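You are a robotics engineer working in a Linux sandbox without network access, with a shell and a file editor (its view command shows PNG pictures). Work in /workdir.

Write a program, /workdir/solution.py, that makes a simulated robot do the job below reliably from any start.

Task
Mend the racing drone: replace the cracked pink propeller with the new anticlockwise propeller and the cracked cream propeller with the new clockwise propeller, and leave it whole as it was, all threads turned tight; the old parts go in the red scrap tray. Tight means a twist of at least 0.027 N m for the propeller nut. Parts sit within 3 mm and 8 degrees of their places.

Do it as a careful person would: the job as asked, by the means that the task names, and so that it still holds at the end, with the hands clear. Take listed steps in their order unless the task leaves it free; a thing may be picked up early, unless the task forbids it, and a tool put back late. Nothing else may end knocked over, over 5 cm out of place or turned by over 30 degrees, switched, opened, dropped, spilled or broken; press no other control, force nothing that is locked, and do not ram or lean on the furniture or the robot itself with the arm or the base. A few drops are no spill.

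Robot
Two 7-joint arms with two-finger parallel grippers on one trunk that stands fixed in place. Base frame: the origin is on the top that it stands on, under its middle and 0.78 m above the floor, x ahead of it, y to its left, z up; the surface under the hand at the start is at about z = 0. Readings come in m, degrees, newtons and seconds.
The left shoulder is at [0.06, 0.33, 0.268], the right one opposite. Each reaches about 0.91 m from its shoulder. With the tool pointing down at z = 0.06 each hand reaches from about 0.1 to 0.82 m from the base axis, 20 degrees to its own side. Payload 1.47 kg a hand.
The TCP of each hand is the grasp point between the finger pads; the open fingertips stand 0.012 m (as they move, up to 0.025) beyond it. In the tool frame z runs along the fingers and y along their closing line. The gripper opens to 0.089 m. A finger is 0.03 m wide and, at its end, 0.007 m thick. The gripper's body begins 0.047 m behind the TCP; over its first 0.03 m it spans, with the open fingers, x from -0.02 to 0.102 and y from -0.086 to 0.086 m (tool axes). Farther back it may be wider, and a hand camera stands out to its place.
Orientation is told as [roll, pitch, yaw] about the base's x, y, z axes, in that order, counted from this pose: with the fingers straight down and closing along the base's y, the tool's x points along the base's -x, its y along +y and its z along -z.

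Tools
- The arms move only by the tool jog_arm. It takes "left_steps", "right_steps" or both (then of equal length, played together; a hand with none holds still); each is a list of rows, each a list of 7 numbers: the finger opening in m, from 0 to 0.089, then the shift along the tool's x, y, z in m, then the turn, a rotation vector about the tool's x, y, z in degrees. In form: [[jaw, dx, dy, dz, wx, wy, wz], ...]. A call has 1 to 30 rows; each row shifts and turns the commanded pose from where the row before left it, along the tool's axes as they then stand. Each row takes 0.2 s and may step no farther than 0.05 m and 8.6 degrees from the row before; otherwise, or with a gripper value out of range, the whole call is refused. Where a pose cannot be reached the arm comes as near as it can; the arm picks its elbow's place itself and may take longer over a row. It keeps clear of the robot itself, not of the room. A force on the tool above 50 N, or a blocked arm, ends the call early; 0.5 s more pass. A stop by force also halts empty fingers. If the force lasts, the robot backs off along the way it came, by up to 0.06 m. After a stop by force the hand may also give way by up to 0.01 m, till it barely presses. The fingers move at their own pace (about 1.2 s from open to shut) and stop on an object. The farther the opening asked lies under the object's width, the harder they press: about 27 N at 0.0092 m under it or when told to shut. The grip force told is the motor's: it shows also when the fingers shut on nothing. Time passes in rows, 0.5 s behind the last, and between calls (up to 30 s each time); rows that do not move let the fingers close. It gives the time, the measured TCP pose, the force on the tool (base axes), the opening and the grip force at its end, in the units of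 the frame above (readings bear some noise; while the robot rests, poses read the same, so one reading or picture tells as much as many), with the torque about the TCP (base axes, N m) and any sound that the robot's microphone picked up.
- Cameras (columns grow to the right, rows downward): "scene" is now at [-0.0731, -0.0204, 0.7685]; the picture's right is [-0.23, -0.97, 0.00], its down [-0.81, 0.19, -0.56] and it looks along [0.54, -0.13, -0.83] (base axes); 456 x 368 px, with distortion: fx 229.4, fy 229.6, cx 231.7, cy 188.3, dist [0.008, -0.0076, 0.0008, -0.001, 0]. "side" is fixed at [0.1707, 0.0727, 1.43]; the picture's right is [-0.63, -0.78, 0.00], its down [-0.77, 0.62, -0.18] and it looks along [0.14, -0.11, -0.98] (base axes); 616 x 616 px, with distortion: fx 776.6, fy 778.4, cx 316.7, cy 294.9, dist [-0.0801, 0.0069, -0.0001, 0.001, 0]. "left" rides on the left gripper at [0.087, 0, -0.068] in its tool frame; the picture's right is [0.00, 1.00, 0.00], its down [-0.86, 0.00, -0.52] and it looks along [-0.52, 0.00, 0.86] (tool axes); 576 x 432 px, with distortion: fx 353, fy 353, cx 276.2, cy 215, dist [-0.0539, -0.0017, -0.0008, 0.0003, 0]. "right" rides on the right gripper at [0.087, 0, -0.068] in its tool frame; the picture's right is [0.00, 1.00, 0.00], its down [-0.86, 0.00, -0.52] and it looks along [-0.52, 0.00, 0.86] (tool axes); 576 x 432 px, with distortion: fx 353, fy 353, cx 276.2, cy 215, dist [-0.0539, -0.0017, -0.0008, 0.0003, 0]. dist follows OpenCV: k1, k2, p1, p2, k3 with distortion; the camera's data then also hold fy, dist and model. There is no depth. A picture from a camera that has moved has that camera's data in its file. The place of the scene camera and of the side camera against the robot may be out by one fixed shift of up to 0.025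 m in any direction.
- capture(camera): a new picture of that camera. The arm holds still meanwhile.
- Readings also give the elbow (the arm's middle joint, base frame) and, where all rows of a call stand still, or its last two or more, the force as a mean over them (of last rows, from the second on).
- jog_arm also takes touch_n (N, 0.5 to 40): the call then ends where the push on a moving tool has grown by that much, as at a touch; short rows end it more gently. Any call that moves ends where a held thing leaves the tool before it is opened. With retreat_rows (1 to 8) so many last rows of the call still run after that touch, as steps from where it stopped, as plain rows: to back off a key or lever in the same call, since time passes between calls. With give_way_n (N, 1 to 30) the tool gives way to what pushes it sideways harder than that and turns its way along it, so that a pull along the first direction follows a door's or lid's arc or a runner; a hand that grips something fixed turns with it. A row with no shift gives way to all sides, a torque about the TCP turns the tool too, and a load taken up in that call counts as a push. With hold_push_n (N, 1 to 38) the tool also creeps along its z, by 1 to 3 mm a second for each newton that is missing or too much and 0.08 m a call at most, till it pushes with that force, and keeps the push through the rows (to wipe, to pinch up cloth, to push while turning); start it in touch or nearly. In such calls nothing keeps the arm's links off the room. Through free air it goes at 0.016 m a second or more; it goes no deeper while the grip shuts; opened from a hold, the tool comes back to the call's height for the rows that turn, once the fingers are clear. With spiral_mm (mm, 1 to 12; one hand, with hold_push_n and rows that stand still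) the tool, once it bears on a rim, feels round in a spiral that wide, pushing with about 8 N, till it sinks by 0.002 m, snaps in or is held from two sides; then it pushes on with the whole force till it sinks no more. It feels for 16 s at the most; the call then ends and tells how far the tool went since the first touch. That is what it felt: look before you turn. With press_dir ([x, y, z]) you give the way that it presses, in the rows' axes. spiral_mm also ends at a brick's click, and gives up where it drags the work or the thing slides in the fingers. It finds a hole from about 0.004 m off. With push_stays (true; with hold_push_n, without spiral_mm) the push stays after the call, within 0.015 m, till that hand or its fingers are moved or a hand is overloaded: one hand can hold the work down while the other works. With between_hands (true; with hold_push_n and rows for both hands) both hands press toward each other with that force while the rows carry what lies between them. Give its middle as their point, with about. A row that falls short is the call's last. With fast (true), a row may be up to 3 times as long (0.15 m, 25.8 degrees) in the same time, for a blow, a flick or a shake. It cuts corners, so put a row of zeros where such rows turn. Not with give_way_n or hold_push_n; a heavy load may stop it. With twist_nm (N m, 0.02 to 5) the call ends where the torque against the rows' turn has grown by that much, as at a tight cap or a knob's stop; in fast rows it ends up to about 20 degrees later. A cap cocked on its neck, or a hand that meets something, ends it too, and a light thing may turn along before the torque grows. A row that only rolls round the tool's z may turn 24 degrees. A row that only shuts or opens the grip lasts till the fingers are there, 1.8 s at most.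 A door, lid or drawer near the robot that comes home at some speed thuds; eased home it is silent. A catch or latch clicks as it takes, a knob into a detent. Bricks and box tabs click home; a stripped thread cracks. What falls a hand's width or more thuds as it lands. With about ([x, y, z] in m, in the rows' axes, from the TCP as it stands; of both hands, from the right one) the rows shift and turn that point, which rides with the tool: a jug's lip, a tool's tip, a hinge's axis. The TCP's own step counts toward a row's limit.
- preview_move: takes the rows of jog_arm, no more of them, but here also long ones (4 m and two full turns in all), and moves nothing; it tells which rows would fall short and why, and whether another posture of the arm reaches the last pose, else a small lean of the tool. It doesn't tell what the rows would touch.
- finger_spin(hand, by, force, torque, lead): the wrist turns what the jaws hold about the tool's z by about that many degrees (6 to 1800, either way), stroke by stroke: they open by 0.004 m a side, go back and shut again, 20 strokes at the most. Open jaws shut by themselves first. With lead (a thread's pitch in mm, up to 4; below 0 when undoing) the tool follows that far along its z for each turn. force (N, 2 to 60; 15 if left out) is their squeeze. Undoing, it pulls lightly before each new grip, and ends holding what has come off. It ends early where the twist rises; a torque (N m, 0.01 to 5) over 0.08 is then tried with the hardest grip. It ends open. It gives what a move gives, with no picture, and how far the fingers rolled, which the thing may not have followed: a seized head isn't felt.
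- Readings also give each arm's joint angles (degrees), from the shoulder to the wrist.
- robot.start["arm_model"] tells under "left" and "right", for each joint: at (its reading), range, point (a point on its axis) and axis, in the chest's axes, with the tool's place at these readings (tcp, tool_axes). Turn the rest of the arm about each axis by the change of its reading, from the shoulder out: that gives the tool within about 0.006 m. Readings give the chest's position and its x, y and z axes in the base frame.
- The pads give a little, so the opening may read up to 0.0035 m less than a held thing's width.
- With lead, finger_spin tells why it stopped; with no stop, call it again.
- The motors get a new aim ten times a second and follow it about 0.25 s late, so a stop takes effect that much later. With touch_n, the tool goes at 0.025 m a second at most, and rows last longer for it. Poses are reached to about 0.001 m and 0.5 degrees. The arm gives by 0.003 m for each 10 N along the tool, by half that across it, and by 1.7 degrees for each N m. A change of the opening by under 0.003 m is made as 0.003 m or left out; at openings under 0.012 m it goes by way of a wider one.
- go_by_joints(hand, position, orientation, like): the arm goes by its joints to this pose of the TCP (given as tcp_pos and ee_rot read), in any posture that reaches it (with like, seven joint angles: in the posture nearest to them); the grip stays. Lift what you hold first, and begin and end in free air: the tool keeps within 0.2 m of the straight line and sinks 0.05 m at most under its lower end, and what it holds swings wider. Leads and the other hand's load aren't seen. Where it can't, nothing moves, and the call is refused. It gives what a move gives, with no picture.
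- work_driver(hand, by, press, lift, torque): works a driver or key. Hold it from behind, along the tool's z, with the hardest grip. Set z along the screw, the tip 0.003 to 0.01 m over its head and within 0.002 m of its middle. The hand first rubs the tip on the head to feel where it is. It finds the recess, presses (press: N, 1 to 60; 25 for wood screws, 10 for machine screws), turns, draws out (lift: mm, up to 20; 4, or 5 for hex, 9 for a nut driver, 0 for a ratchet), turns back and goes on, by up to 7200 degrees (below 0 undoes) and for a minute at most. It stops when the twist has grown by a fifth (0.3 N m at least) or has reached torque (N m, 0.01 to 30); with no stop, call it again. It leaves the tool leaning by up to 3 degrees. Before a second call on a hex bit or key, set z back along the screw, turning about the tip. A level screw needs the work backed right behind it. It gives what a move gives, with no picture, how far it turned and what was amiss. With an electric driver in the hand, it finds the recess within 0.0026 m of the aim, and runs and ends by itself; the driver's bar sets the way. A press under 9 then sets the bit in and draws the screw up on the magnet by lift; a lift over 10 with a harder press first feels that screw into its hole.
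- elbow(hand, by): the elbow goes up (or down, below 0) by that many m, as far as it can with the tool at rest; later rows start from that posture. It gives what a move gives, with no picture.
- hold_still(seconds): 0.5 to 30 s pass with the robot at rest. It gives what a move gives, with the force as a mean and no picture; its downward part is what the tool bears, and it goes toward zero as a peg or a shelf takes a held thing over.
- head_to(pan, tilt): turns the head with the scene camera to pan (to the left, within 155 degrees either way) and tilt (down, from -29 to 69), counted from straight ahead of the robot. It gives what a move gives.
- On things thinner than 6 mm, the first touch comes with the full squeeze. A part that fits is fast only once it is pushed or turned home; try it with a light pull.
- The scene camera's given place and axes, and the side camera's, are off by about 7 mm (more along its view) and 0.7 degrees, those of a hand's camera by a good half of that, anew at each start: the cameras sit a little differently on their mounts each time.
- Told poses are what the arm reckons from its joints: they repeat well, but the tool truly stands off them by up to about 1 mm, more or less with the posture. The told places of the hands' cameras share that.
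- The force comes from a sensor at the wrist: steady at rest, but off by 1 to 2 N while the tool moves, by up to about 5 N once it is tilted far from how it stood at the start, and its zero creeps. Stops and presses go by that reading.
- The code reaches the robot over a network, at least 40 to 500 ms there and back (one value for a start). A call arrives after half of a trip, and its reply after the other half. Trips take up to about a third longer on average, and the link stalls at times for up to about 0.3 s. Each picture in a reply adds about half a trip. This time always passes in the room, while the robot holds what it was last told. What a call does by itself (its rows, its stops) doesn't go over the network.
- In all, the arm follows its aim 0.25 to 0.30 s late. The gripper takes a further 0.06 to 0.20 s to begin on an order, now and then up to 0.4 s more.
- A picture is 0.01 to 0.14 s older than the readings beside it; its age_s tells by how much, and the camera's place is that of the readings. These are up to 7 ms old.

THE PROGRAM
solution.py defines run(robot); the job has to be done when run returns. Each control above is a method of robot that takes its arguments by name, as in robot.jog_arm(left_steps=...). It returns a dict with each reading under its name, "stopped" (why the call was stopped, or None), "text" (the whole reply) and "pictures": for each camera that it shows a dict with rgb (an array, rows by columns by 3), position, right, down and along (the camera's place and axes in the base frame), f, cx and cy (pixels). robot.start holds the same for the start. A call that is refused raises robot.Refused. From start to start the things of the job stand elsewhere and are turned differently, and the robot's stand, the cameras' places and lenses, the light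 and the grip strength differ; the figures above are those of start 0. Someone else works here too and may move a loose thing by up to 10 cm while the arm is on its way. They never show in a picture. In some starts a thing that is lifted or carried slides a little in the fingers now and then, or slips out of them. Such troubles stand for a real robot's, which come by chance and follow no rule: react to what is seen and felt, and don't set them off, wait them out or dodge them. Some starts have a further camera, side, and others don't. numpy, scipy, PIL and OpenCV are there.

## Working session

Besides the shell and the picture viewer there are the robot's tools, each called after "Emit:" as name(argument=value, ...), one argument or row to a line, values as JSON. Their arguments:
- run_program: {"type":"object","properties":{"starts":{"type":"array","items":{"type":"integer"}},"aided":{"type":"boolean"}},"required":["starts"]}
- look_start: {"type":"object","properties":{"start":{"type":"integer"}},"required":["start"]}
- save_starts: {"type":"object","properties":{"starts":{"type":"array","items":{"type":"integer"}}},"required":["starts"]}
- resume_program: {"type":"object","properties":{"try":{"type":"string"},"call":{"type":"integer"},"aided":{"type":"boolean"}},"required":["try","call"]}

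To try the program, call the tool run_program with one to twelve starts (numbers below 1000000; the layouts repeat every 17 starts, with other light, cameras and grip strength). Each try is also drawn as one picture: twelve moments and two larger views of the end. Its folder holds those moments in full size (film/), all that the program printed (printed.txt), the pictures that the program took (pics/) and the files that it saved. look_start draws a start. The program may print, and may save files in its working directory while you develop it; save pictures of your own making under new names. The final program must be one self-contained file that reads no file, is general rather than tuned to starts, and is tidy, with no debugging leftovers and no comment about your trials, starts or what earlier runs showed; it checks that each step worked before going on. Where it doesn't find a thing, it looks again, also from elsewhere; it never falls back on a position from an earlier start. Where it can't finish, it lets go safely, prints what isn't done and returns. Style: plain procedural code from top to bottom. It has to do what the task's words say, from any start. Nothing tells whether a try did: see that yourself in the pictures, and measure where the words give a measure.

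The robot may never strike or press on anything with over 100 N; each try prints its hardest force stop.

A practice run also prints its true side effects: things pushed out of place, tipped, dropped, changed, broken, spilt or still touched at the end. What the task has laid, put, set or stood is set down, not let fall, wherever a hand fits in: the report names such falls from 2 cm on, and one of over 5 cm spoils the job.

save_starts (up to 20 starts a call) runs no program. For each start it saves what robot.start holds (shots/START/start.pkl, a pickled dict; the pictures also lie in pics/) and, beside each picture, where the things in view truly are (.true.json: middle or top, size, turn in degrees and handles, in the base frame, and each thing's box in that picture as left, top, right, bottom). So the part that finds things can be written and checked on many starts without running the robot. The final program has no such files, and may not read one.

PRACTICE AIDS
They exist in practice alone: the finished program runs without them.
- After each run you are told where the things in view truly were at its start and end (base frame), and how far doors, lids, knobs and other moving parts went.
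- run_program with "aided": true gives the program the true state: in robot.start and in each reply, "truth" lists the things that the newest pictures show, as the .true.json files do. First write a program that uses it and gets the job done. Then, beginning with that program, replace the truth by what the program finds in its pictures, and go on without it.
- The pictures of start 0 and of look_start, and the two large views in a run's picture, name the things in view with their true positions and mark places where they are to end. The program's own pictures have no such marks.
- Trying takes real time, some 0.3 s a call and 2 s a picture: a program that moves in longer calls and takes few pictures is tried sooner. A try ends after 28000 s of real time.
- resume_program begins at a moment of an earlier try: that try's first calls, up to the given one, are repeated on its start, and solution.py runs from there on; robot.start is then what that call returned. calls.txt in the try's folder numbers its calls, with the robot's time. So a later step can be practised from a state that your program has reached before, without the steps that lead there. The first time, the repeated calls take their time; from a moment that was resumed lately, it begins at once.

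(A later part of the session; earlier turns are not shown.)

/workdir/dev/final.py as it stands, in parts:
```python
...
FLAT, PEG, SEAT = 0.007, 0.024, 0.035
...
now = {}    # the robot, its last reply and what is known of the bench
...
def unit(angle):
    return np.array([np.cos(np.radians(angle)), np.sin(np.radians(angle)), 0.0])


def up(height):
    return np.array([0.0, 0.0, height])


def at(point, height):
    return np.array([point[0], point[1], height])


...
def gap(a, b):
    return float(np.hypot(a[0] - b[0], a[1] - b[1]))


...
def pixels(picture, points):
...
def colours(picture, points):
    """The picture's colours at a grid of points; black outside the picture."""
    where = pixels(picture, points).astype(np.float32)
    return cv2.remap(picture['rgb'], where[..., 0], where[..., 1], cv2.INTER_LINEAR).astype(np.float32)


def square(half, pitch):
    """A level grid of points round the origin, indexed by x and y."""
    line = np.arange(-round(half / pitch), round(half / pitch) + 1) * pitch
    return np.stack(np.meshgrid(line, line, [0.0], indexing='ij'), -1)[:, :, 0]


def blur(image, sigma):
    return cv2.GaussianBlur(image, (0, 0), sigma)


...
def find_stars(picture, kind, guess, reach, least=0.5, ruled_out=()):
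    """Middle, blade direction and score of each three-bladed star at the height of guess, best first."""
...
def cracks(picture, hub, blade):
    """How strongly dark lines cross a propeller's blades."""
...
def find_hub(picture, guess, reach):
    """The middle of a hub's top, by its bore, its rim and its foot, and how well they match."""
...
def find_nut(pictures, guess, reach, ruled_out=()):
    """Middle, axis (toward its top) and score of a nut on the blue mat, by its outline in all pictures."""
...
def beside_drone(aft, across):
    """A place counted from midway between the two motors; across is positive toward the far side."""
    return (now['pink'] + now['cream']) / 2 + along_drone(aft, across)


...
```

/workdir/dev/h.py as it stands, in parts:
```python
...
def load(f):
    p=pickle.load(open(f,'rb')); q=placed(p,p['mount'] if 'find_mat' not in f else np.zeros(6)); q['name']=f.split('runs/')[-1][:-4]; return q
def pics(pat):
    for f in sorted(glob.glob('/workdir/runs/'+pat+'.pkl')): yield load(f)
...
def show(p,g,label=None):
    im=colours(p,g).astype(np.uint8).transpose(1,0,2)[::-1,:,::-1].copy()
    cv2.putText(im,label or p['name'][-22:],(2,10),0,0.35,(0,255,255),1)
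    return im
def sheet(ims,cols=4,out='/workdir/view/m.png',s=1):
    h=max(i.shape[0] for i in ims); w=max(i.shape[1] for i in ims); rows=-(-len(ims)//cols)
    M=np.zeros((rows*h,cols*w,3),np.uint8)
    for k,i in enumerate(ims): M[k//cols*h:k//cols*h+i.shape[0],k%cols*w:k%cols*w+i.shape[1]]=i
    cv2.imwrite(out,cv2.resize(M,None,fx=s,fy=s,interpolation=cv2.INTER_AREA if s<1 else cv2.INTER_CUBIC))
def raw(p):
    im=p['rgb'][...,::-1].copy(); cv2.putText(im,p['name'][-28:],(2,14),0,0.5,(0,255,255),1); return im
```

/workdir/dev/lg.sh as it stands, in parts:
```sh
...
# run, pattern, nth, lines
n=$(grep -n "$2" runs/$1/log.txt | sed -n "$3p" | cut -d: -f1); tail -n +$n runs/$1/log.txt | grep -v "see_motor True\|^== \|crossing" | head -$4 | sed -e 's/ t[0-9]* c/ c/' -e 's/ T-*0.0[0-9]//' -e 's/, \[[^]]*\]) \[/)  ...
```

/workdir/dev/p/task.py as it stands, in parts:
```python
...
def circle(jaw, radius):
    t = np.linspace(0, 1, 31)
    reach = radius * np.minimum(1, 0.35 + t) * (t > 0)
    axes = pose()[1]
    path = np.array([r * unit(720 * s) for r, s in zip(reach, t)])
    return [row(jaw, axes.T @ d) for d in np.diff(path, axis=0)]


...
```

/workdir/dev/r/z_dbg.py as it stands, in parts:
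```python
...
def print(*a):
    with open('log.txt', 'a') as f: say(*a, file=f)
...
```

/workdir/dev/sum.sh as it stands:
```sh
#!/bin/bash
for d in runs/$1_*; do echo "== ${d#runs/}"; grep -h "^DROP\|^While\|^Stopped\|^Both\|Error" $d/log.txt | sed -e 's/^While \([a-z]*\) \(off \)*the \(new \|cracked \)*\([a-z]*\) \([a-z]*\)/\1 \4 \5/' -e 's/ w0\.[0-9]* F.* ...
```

```bash
cd /workdir && for d in runs/048_*; do echo "== $d"; grep -h "STATE\|SHUT\|LIFTED\|LEANED\|DOWN\|While\|!!" $d/log.txt | sed -e "s/ t[0-9]* c[0-9]*//; s/ T-*0.0[0-9]//; s/'//g" | cut -c1-125; done
```

```text
== runs/048_start0
  STATE [[0.464, -0.451, 0.004] y51.0 t0] [0.4689, -0.4594, 0.004] 148 0.97
  SHUT 0.045 0.0 [0.4312, -0.4341, 0.0281] h149 w0.0065 F[-3.3, 2.1, 8.6] T0.31
  LIFTED [[0.464, -0.454, 0.083] y4.0 t69] [0.431, -0.436, 0.0973] h148 w0.0023 F[-0.3, 0.2, -0.6]
  LEANED 0 [[0.469, -0.454, 0.095] y-44.0 t69] [0.4609, -0.4182, 0.109] h100 w0.0023 F[-0.2, 0.1, -0.5]
  DOWN [[0.468, -0.455, 0.025] y-44.0 t69] [0.4597, -0.4185, 0.0391] h100 w0.0023 F[0.2, 0.0, -0.2]
  STATE [[0.463, -0.457, 0.004] y-21.0 t0] [0.4549, -0.464, 0.004] 76 0.98
  SHUT 0.03 0.0 [0.4658, -0.4344, 0.031] h77 w0.0044 F[0.5, 1.8, 8.9] T0.22
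  LIFTED [[0.461, -0.458, 0.082] y-62.0 t65] [0.4642, -0.4352, 0.0997] h76 w0.0031 F[0.1, 0.0, -0.5]
  LEANED 0 [[0.468, -0.455, 0.092] y-39.0 t65] [0.4621, -0.433, 0.109] h100 w0.0031 F[0.2, 0.0, -0.5]
  DOWN [[0.468, -0.455, 0.022] y-39.0 t65] [0.4618, -0.4331, 0.0392] h100 w0.0031 F[0.1, 0.1, -0.3]
  STATE [[0.466, -0.455, 0.004] y-24.0 t0] [0.4579, -0.4616, 0.004] 73 0.98
  SHUT 0.03 0.001 [0.4687, -0.4321, 0.03] h74 w0.0068 F[-0.3, 1.4, 6.2] T0.20
  LIFTED [[0.464, -0.457, 0.077] y-64.0 t63] [0.4687, -0.4335, 0.0982] h73 w0.0031 F[-0.2, 0.0, -0.6]
  LEANED 40 [[0.47, -0.456, 0.092] y-94.0 t104] [0.4771, -0.4307, 0.1093] h100 w0.0031 F[-0.1, -0.1, -0.2]
  DOWN [[0.47, -0.456, 0.054] y-94.0 t104] [0.4775, -0.4306, 0.072] h100 w0.0031 F[-0.4, -0.1, 0.0]
  STATE [[0.48, -0.446, 0.004] y-128.0 t180] [0.4913, -0.4484, 0.004] 250 0.96
  SHUT 0.045 0.0 [0.4624, -0.4147, 0.03] h130 w0.0000 F[-0.5, -0.4, 2.3]
    !! [0.4619, -0.4143, 0.04] h130 w0.0000 F[-0.2, -0.2, -0.1] jog_arm stopped in row 3 (right hand): the held thing left th
While the right hand met something on its way
  STATE [[0.483, -0.444, 0.004] y-132.0 t180] [0.4943, -0.447, 0.004] 246 0.97
  SHUT 0.03 0.0 [0.4769, -0.4219, 0.0283] h126 w0.0083 F[-3.5, 1.7, 6.9] T0.16
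  LIFTED [[0.484, -0.439, 0.084] y-157.0 t125] [0.4764, -0.4225, 0.0974] h126 w0.0036 F[-0.2, -0.1, -0.1]
  LEANED -40 [[0.458, -0.452, 0.097] y-179.0 t160] [0.449, -0.4354, 0.1098] h99 w0.0031 F[-0.7, 0.0, 0.0]
  DOWN [[0.458, -0.452, 0.027] y-179.0 t159] [0.4491, -0.4355, 0.0398] h100 w0.0031 F[-0.3, 0.0, -0.3]
  STATE [[0.463, -0.451, 0.004] y178.0 t180] [0.4657, -0.4614, 0.004] 196 0.96
  SHUT 0.04 0.0 [0.4764, -0.4216, 0.0287] h77 w0.0068 F[-2.7, 3.4, 7.1]
  LIFTED [[0.466, -0.449, 0.082] y161.0 t127] [0.4758, -0.4207, 0.0976] h76 w0.0013 F[-0.7, 0.6, 0.0]
  LEANED 40 [[0.468, -0.452, 0.099] y67.0 t87] [0.4747, -0.42, 0.1092] h100 w0.0013 F[-0.2, 0.5, -0.3]
  DOWN [[0.468, -0.452, 0.053] y71.0 t87] [0.475, -0.4202, 0.0629] h100 w0.0013 F[-0.5, 0.5, -0.1]
  STATE [[0.494, -0.43, 0.004] y42.0 t0] [0.4972, -0.4383, 0.004] 139 0.97
  SHUT 0.03 0.0 [0.4759, -0.4173, 0.029] h140 w0.0065 F[-2.6, 3.5, 7.4] T0.30
  LIFTED [[0.495, -0.43, 0.081] y-1.0 t65] [0.4756, -0.4168, 0.0974] h139 w0.0031 F[-0.3, 0.5, -0.2]
  LEANED 0 [[0.47, -0.455, 0.092] y-40.0 t65] [0.4637, -0.4326, 0.1089] h100 w0.0031 F[-0.4, 0.4, -0.3]
  DOWN [[0.469, -0.456, 0.023] y-40.0 t65] [0.4633, -0.4331, 0.039] h100 w0.0031 F[0.0, 0.4, -0.2]
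  STATE [[0.47, -0.456, 0.004] y-25.0 t0] [0.4611, -0.4624, 0.004] 72 0.98
  SHUT 0.022 0.0 [0.4715, -0.4411, 0.0307] h73 w0.0065 F[0.0, 1.2, 8.5] T0.33
  LIFTED [[0.468, -0.457, 0.08] y-62.0 t62] [0.47, -0.442, 0.0978] h72 w0.0031 F[0.3, 0.3, -0.2]
  LEANED 0 [[0.469, -0.455, 0.091] y-35.0 t62] [0.4632, -0.4406, 0.1079] h100 w0.0031 F[0.0, 0.5, -0.6]
  DOWN [[0.469, -0.455, 0.021] y-35.0 t62] [0.4636, -0.4405, 0.0379] h100 w0.0031 F[0.3, 0.3, -0.5]
  STATE [[0.467, -0.457, 0.004] y-18.0 t0] [0.4601, -0.4642, 0.004] 79 0.98
== runs/048_start119
  STATE [[0.466, -0.448, 0.004] y-40.0 t0] [0.4669, -0.4594, 0.004] 30 0.99
  SHUT 0.045 0.0 [0.4282, -0.4369, 0.0263] h149 w0.0087 F[-1.8, 1.0, 4.4] T-0.11
  LIFTED [[0.46, -0.449, 0.091] y-34.0 t67] [0.4278, -0.437, 0.0954] h150 w0.0023 F[0.0, 0.1, -0.4]
  LEANED 0 [[0.473, -0.449, 0.106] y-84.0 t67] [0.4612, -0.4162, 0.1096] h100 w0.0023 F[0.0, 0.3, -0.4]
  DOWN [[0.473, -0.449, 0.036] y-84.0 t68] [0.4612, -0.4162, 0.04] h100 w0.0023 F[0.2, -0.2, -0.2]
  STATE [[0.487, -0.447, 0.004] y-66.0 t0] [0.482, -0.4592, 0.004] 5 1.00
  SHUT 0.03 0.0 [0.465, -0.4346, 0.027] h124 w0.0087 F[-1.8, 0.7, 4.4] T-0.12
  LIFTED [[0.48, -0.448, 0.092] y-62.0 t64] [0.465, -0.4348, 0.0973] h125 w0.0032 F[0.1, -0.2, -0.4]
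  LEANED 0 [[0.472, -0.45, 0.105] y-87.0 t64] [0.4642, -0.4319, 0.1101] h100 w0.0032 F[0.3, 0.1, -0.2]
  DOWN [[0.473, -0.449, 0.038] y-87.0 t64] [0.4644, -0.4313, 0.0429] h100 w0.0032 F[-0.2, -0.2, -0.3]
  STATE [[0.48, -0.447, 0.004] y-67.0 t0] [0.475, -0.459, 0.004] 123 0.99
  SHUT 0.03 0.001 [0.4578, -0.4346, 0.028] h123 w0.0084 F[-2.1, 1.1, 4.3] T-0.17
  LIFTED [[0.476, -0.447, 0.085] y-63.0 t53] [0.4592, -0.4341, 0.0983] h123 w0.0035 F[0.2, 0.0, -0.8]
  LEANED 40 [[0.478, -0.449, 0.095] y-78.0 t16] [0.4775, -0.4285, 0.1102] h100 w0.0035 F[0.0, -0.3, -0.1]
  DOWN [[0.479, -0.449, 0.058] y-78.0 t17] [0.4786, -0.4288, 0.0728] h100 w0.0035 F[0.1, 0.2, -0.5]
  STATE [[0.473, -0.446, 0.004] y-75.0 t0] [0.4671, -0.4575, 0.004] 116 1.00
  SHUT 0.045 0.0 [0.4474, -0.4163, 0.0264] h116 w0.0087 F[-1.3, 1.5, 2.8] T-0.20
  LIFTED [[0.468, -0.444, 0.091] y-68.0 t67] [0.4479, -0.417, 0.0952] h116 w0.0023 F[0.2, 0.0, -0.4]
  LEANED -40 [[0.46, -0.451, 0.11] y-92.0 t107] [0.4474, -0.4197, 0.109] h100 w0.0023 F[-0.1, 0.1, -0.4]
  DOWN [[0.459, -0.451, 0.046] y-92.0 t107] [0.4464, -0.4195, 0.0456] h100 w0.0023 F[0.2, 0.1, -0.3]
  STATE [[0.448, -0.44, 0.004] y-119.0 t180] [0.45, -0.453, 0.004] 44 0.99
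  SHUT 0.03 0.0 [0.4723, -0.4315, 0.0279] h44 w0.0093 F[0.7, 3.1, 4.1] T-0.25
  LIFTED [[0.45, -0.446, 0.07] y-116.0 t132] [0.4717, -0.4326, 0.097] h44 w0.0032 F[0.2, 0.1, -0.2]
  LEANED -40 [[0.466, -0.457, 0.086] y-88.0 t91] [0.4492, -0.4341, 0.1096] h100 w0.0032 F[-0.2, -0.2, -0.8]
  DOWN [[0.465, -0.458, 0.03] y-90.0 t90] [0.4483, -0.4349, 0.0532] h100 w0.0032 F[0.0, -0.2, -0.1]
  STATE [[0.474, -0.458, 0.004] y-139.0 t0] [0.4601, -0.4591, 0.004] 51 1.00
  SHUT 0.04 0.0 [0.486, -0.4277, 0.0266] h51 w0.0093 F[-0.3, 2.2, 3.2] T-0.17
  LIFTED [[0.473, -0.452, 0.091] y-135.0 t68] [0.4855, -0.4282, 0.0956] h51 w0.0023 F[0.4, -0.1, -0.6]
  LEANED 40 [[0.482, -0.445, 0.103] y-75.0 t30] [0.4759, -0.419, 0.1086] h100 w0.0023 F[-0.1, -0.4, -0.4]
  DOWN [[0.482, -0.445, 0.057] y-75.0 t30] [0.4766, -0.419, 0.063] h100 w0.0023 F[0.1, 0.1, 0.0]
  STATE [[0.477, -0.444, 0.004] y-65.0 t0] [0.4731, -0.4562, 0.004] 5 0.99
  SHUT 0.03 0.0 [0.4556, -0.4318, 0.0266] h125 w0.0093 F[-2.4, 0.7, 4.0] T-0.18
  LIFTED [[0.47, -0.443, 0.092] y-62.0 t64] [0.4557, -0.4313, 0.0958] h125 w0.0032 F[0.1, -0.1, 0.0]
  LEANED 0 [[0.472, -0.449, 0.105] y-87.0 t64] [0.464, -0.4314, 0.1091] h100 w0.0032 F[0.0, 0.2, 0.1]
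  DOWN [[0.472, -0.449, 0.037] y-87.0 t64] [0.4643, -0.4319, 0.041] h100 w0.0032 F[0.4, -0.2, 0.1]
  STATE [[0.481, -0.446, 0.004] y-69.0 t0] [0.4767, -0.4582, 0.004] 2 1.00
  SHUT 0.022 0.0 [0.4644, -0.4388, 0.0269] h121 w0.0093 F[-1.9, 1.2, 5.4] T-0.17
  LIFTED [[0.476, -0.446, 0.09] y-66.0 t63] [0.4649, -0.4387, 0.096] h122 w0.0035 F[0.0, 0.1, -0.3]
  LEANED 0 [[0.473, -0.451, 0.103] y-88.0 t62] [0.4656, -0.4398, 0.1095] h100 w0.0035 F[0.2, -0.2, -0.2]
  DOWN [[0.473, -0.45, 0.036] y-88.0 t62] [0.4659, -0.4395, 0.0417] h100 w0.0035 F[0.0, -0.6, 0.1]
  STATE [[0.485, -0.449, 0.004] y-74.0 t0] [0.4783, -0.4603, 0.004] -4 1.00
```

```bash
cd /workdir && cat > dev/p4.py <<'EOF'
exec(open('/workdir/dev/h.py').read())
ims=[]
for run,kind,w in (('048_start0','pink','anticlockwise'),('048_start119','cream','clockwise')):
    ps=list(pics(run+'/*closeup'))[1::2]
    for p in (ps[0],ps[1],ps[3] if kind=='pink' else ps[4]):
        t=[t for t in p['truth'] if t['name'].startswith(w) and gap(t['centre'],p['now']['LAY'])<0.13][0]
        hub,blade,sc=find_stars(p,kind,at(t['centre'],0.004),0.03,0.3)[0]
        g=square(0.07,0.00035); R=Rotation.from_euler('z',blade,degrees=True).as_matrix()
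        ims.append(show(p,hub+g@R.T,'%s t%s'%(kind,t.get('tilt'))))
sheet(ims,3)
EOF
python dev/p4.py
```

```text
(no output)
```

View /workdir/view/m.png

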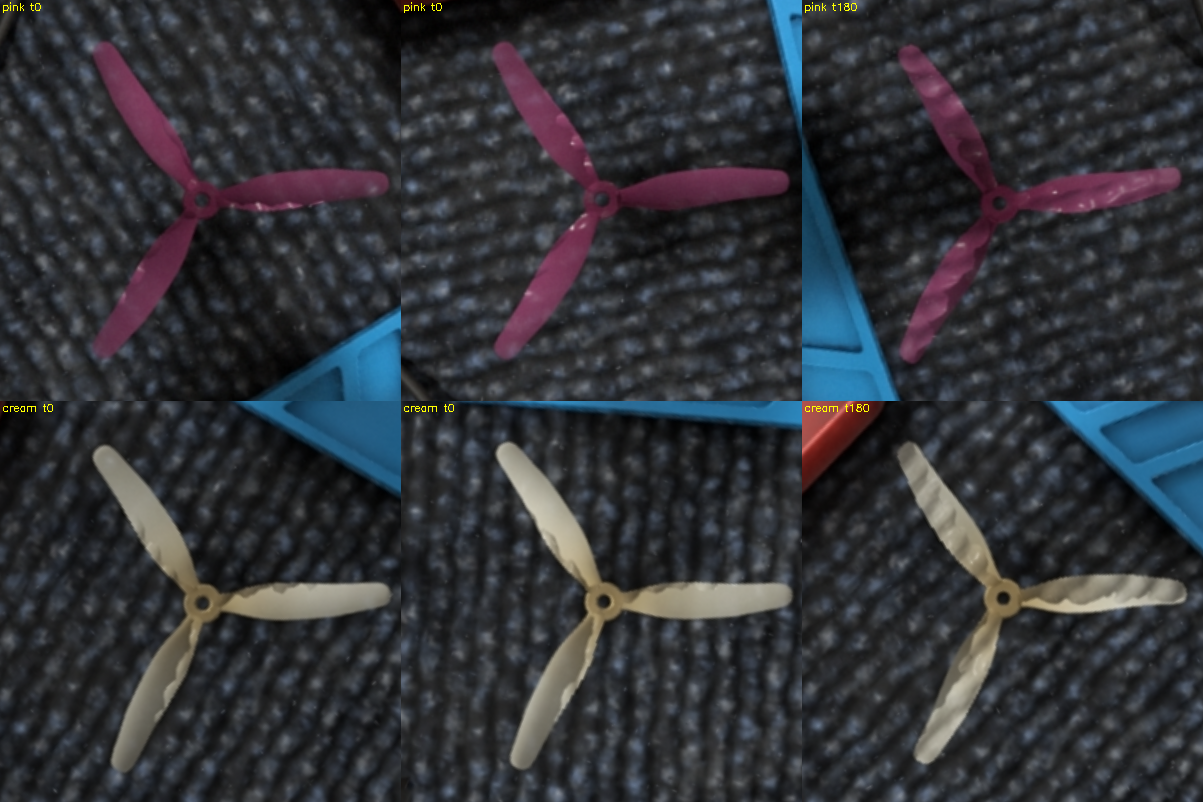

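```bash
cd /workdir && cat > dev/p5.py <<'EOF'
exec(open('/workdir/dev/h.py').read())
def cues(p,kind,hub,blade):
    top,sc=find_hub(p,hub+up(0.003),0.006); hub=at(top,hub[2])
    radii=np.linspace(0.014,0.062,97); side=np.linspace(-0.012,0.012,49)
    lines=[];rip=[]
    for angle in blade+3+np.array([0,120,240]):
        strip=hub+radii[:,None,None]*unit(angle)+side[:,None]*unit(angle+90)
        im=colours(p,strip); r,g,b=np.moveaxis(np.log(im+15),-1,0)
        cue=r-g if kind=='pink' else r+g-b
        m=cue>(np.percentile(cue,10)+np.percentile(cue,90))/2
        mid=(m*side).sum(1)/np.maximum(m.sum(1),1)
        lines.append(mid)
        fit=np.polyval(np.polyfit(radii,mid,2),radii)
        core=hub+radii[:,None,None]*unit(angle)+(fit[:,None]+np.linspace(-0.002,0.002,5))[...,None]*unit(angle+90)
        light=np.log(colours(p,core).sum(-1)+45)[20:-8]
        rip.append(np.std(blur(light,1.2)-blur(light,5)))
    l=np.mean(lines,0); a=np.degrees(l/radii)
    return sc,a[12:40].mean()-a[76:].mean(),np.array(rip),cracks(p,hub,blade)
if __name__=='__main__':
  for run in sorted(glob.glob('/workdir/runs/'+sys.argv[1])):
    for k,p in enumerate(pics(run.split('/')[-1]+'/*closeup')):
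      for kind,w in (('pink','anticlockwise'),('cream','clockwise')):
        t=[t for t in p['truth'] if t['name'].startswith(w) and gap(t['centre'],p['now']['LAY'])<0.13]
        if not t or k%2==0: continue
        t=t[0]
        hub,blade,sc=find_stars(p,kind,at(t['centre'],0.004),0.03,0.3)[0]
        c=cues(p,kind,hub,blade)
        print(p['name'][4:16],kind,t.get('tilt'),'hub %.2f sweep %.1f ripple %s cracks %.3f'%c)
EOF
python dev/p5.py '048*'
```

```text
start0/015_c pink 0 hub 0.21 sweep 1.0 ripple [0.0318 0.0142 0.0118] cracks 0.050
start0/020_c pink 0 hub 0.20 sweep 0.8 ripple [0.0265 0.0237 0.021 ] cracks 0.051
start0/025_c pink 0 hub 0.18 sweep 1.2 ripple [0.0315 0.0182 0.0182] cracks 0.047
start0/030_c pink 180 hub 0.20 sweep -0.7 ripple [0.0568 0.0754 0.0641] cracks 0.078
start0/032_c pink 180 hub 0.25 sweep -0.5 ripple [0.063  0.081  0.0621] cracks 0.068
start0/037_c pink 180 hub 0.20 sweep -0.5 ripple [0.0559 0.0788 0.0449] cracks 0.061
start0/042_c pink 0 hub 0.22 sweep 1.0 ripple [0.0354 0.0262 0.013 ] cracks 0.057
start0/047_c pink 0 hub 0.19 sweep 1.0 ripple [0.024  0.0237 0.0216] cracks 0.032
start0/052_c pink 0 hub 0.21 sweep 0.9 ripple [0.031  0.0186 0.0187] cracks 0.032
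start119/015 cream 0 hub 0.26 sweep -1.1 ripple [0.0224 0.0076 0.0402] cracks 0.023
start119/020 cream 0 hub 0.30 sweep -1.4 ripple [0.0119 0.0189 0.0385] cracks 0.016
start119/025 cream 0 hub 0.27 sweep -1.4 ripple [0.0099 0.0195 0.0392] cracks 0.016
start119/030 cream 0 hub 0.27 sweep -1.3 ripple [0.0217 0.0418 0.0071] cracks 0.013
start119/035 cream 180 hub 0.26 sweep 0.5 ripple [0.0654 0.0638 0.0639] cracks 0.089
start119/040 cream 0 hub 0.27 sweep -1.1 ripple [0.0262 0.0149 0.0454] cracks 0.011
start119/045 cream 0 hub 0.30 sweep -1.0 ripple [0.0146 0.0193 0.0396] cracks 0.011
start119/050 cream 0 hub 0.27 sweep -1.4 ripple [0.0083 0.0216 0.0386] cracks 0.013
start119/055 cream 0 hub 0.26 sweep -1.2 ripple [0.0068 0.0222 0.0376] cracks 0.010
```

```bash
cd /workdir && dev/sum.sh 047 | grep -i "nut\|==" | cut -c1-100
```

```text
== 047_start119
  DROP nut t167 c67 [0.4576, -0.2512, 0.0849] h-31
  taking pink nut: right hand met something on its way.
== 047_start120
  DROP nut t170 c66 [0.4514, -0.3596, 0.086] h-51
  taking pink nut: right hand met something on its way.
== 047_start121
== 047_start122
  Both props are replaced and their nuts are tight.
== 047_start123
== 047_start124
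== 047_start125
  DROP nut t627 c262 [0.3407, -0.3471, 0.0839] h-42
  taking cream nut: right hand met something on its way.
  DROP nut t1016 c513 [0.3607, -0.366, 0.0511] h-72
  tightening cream nut: right hand met something on its way.
  tightening cream nut: left hand does not get between blades.
  Both props are replaced and their nuts are tight.
== 047_start127
  taking cream nut: nut slipped out of fingers.
  Both props are replaced and their nuts are tight.
== 047_start129
== 047_start134
  DROP nut t350 c172 [0.4608, -0.3004, 0.0852] h-41
  tightening pink nut: right hand met something on its way.
  tightening pink nut: fingers do not get down to loose nut.
  7x tightening pink nut: nut is not to be seen.
== 047_start16
== 047_start9
  taking pink nut: nut slipped out of fingers.
  DROP nut t769 c295 [0.3729, -0.3072, 0.0852] h-38
  taking cream nut: right hand met something on its way.
  9x tightening cream nut: nut is not to be seen.
```

```bash
cd /workdir && cat > dev/p6.py <<'EOF'
exec(open('/workdir/dev/h.py').read())
ims=[]
for run,after in (('047_start134',175),('047_start9',300)):
    ps=[p for p in pics(run+'/*see_nut') if p['now']['calls']>after][:4]
    for p in ps:
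        n=p['now']
        ts=[t for t in p['truth'] if t['name']=='propeller nut' and t['centre'][2]<0.03]
        c=np.array(ts[0]['centre']) if ts else n['loose nut']
        print(p['name'],ts and (ts[0]['centre'],ts[0].get('tilt')),p['eye'])
        u,v=np.int32(pixels(p,c)); im=cv2.copyMakeBorder(raw(p),150,150,150,150,0)[v+50:v+250,u+50:u+250]
        im=cv2.resize(im,None,fx=1.5,fy=1.5); cv2.circle(im,(150,150),30,(0,255,0),1); ims.append(im)
sheet(ims,4)
EOF
python dev/p6.py
```

```text
047_start134/034_see_nut ([0.393, -0.248, 0.007], 90) [ 0.4776 -0.29    0.1459]
047_start134/035_see_nut ([0.393, -0.248, 0.007], 90) [ 0.4744 -0.4065  0.1457]
047_start134/036_see_nut ([0.393, -0.248, 0.007], 90) [ 0.3559 -0.4045  0.1457]
047_start134/037_see_nut ([0.393, -0.248, 0.007], 90) [ 0.4199 -0.3441  0.2443]
047_start9/062_see_nut ([0.373, -0.307, 0.007], 0) [ 0.4883 -0.2968  0.1452]
047_start9/063_see_nut ([0.373, -0.307, 0.007], 0) [ 0.4831 -0.4072  0.1448]
047_start9/064_see_nut ([0.373, -0.307, 0.007], 0) [ 0.3733 -0.4026  0.1453]
047_start9/065_see_nut ([0.373, -0.307, 0.007], 0) [ 0.4309 -0.3495  0.2409]
```

View /workdir/view/m.png

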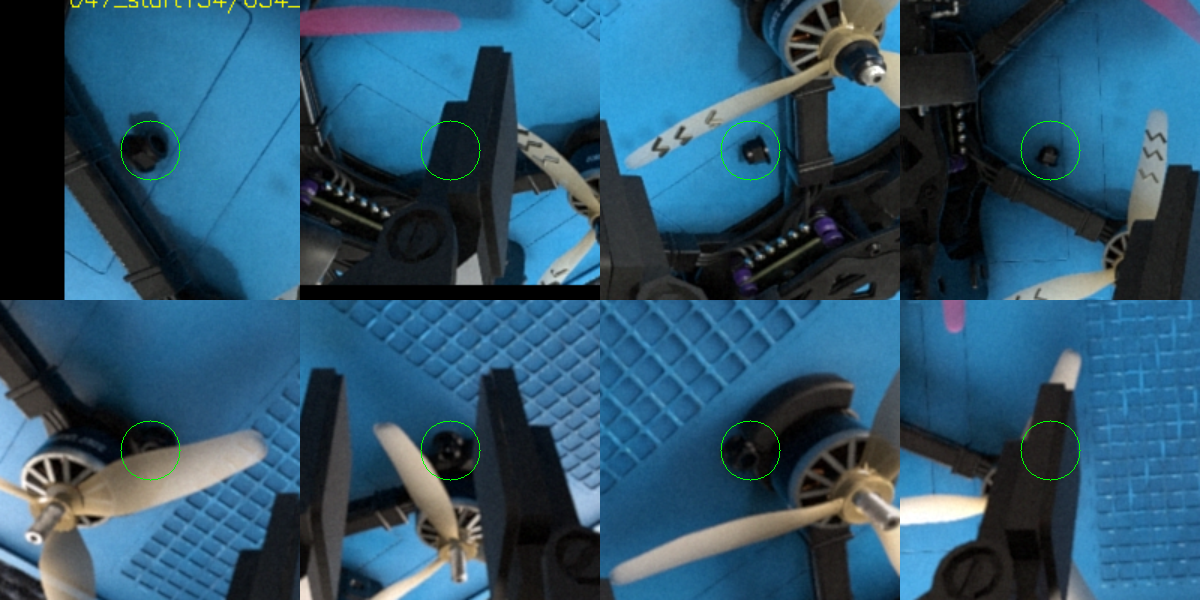

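```bash
cd /workdir && cat > dev/p7.py <<'EOF'
exec(open('/workdir/dev/h.py').read())
for run in sorted(glob.glob('/workdir/runs/04[0-7]_*')):
    ps=[p for p in pics(run.split('/')[-1]+'/*see_nut') if p['eye'][2]>0.2]
    groups={}
    for p in ps:
        ts=[t for t in p['truth'] or [] if t['name']=='propeller nut' and t['centre'][2]<0.03 and t['centre'][1]<0.0]
        if ts: groups.setdefault(tuple(ts[0]['centre'])+(ts[0].get('tilt',0),),[]).append(p)
    for c,g in groups.items():
        g=g[:6]; n=g[0]['now']; mid=(n['pink']+n['cream'])/2
        out=[]
        for sel in [[p] for p in g[:4]]+([g[:3],g] if len(g)>2 else []):
            a=find_nut(sel,np.array(c[:3]),0.0301)
            a=find_nut(sel,np.array(c[:3]),0.0301,[np.array(c[:3])+0.024*unit(k) for k in range(0,360,20)]+[np.array(c[:3])+0.038*unit(k) for k in range(0,360,15)])
            b=find_nut(sel,mid,0.15,[at(c,FLAT)])
            out.append('%.2f/%.0f|%.2f'%(a[2],1000*gap(a[0],c),b[2]))
        print(run[-12:],np.round(np.array(c[:2])-mid[:2],3),c[3],' '.join(out))
EOF
python dev/p7.py
```

```text
047_start125 [-0.033 -0.028] 0 -0.13/12|0.29 -1.00/0|0.30 0.18/12|0.22 0.03/3|0.26 -0.53/12|0.02 -0.26/1|0.01
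047_start125 [-0.032 -0.029] 0 -0.27/12|0.30 -0.92/12|0.32 0.25/11|0.15 -0.51/11|0.02 -0.51/11|0.02
047_start134 [-0.018  0.034] 90 0.46/3|0.30 0.65/3|0.29 0.66/1|0.28 -0.04/2|0.25 0.50/1|0.08 0.12/1|0.02
s/047_start9 [-0.051 -0.02 ] 0 -0.56/11|0.36 -0.66/12|0.38 -0.52/11|0.38 -0.59/12|0.36 -0.73/12|0.02 -0.78/11|0.00
s/047_start9 [-0.05 -0.02] 0 -0.72/11|0.39 -0.51/11|0.37 -0.56/12|0.36 -0.30/6|0.37 -0.76/12|0.08 -0.78/11|0.00
s/047_start9 [-0.049 -0.02 ] 0 -0.58/11|0.34 -0.69/11|0.38 -0.51/12|0.37 -0.56/12|0.36 -0.76/12|0.02 -0.78/11|0.01
```

```bash
cd /workdir && cat > dev/p8.py <<'EOF'
exec(open('/workdir/dev/h.py').read())
ims=[]
for run in ('048_start0','047_start16','047_start127'):
    p=list(pics(run+'/*find_tray'))[0]; now.update(p['now'])
    c=beside_drone(0.05,-0.24); g=at(c,0.0)+square(0.2,0.001)
    im=show(p,g)
    for a,col in (((0.07,-0.24),(0,255,0)),):
        d=(beside_drone(*a)-c)/0.001; cv2.circle(im,(int(200+d[0]),int(200-d[1])),64,col,1)
    ims.append(im)
sheet(ims,3)
s=pickle.load(open(sorted(glob.glob('/workdir/shots/*/start.pkl'))[0],'rb'))
print([j['range'] for j in s['arm_model']['right']['joints']] if 'joints' in s['arm_model']['right'] else s['arm_model']['right'])
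EOF
python dev/p8.py | cut -c1-600
```

```text
{'at': [-59.91, -25.05, 30.44, 124.22, 12.63, 78.06, 145.46], 'range': [[-175.0, 175.0], [-116.0, 118.0], [-175.0, 175.0], [-3.0, 181.0], [-175.0, 175.0], [-95.0, 178.0], [-175.0, 175.0]], 'point': [[0.06, -0.33, 0.0], [0.06, -0.33, 0.0], [-0.0022, -0.2227, 0.2655], [0.0414, -0.2448, 0.2846], [0.3399, -0.4298, 0.2875], [0.3399, -0.4298, 0.2875], [0.4024, -0.4729, 0.1904]], 'axis': [[0.0, 0.0, 1.0], [0.8652, 0.5013, 0.0], [-0.2123, 0.3664, 0.9059], [0.5159, 0.8293, -0.2145], [0.8056, -0.5549, -0.2076], [0.5671, 0.8236, -0.0007], [-0.001, -0.0001, -1.0]], 'slides': [False, False, False, False, F
```

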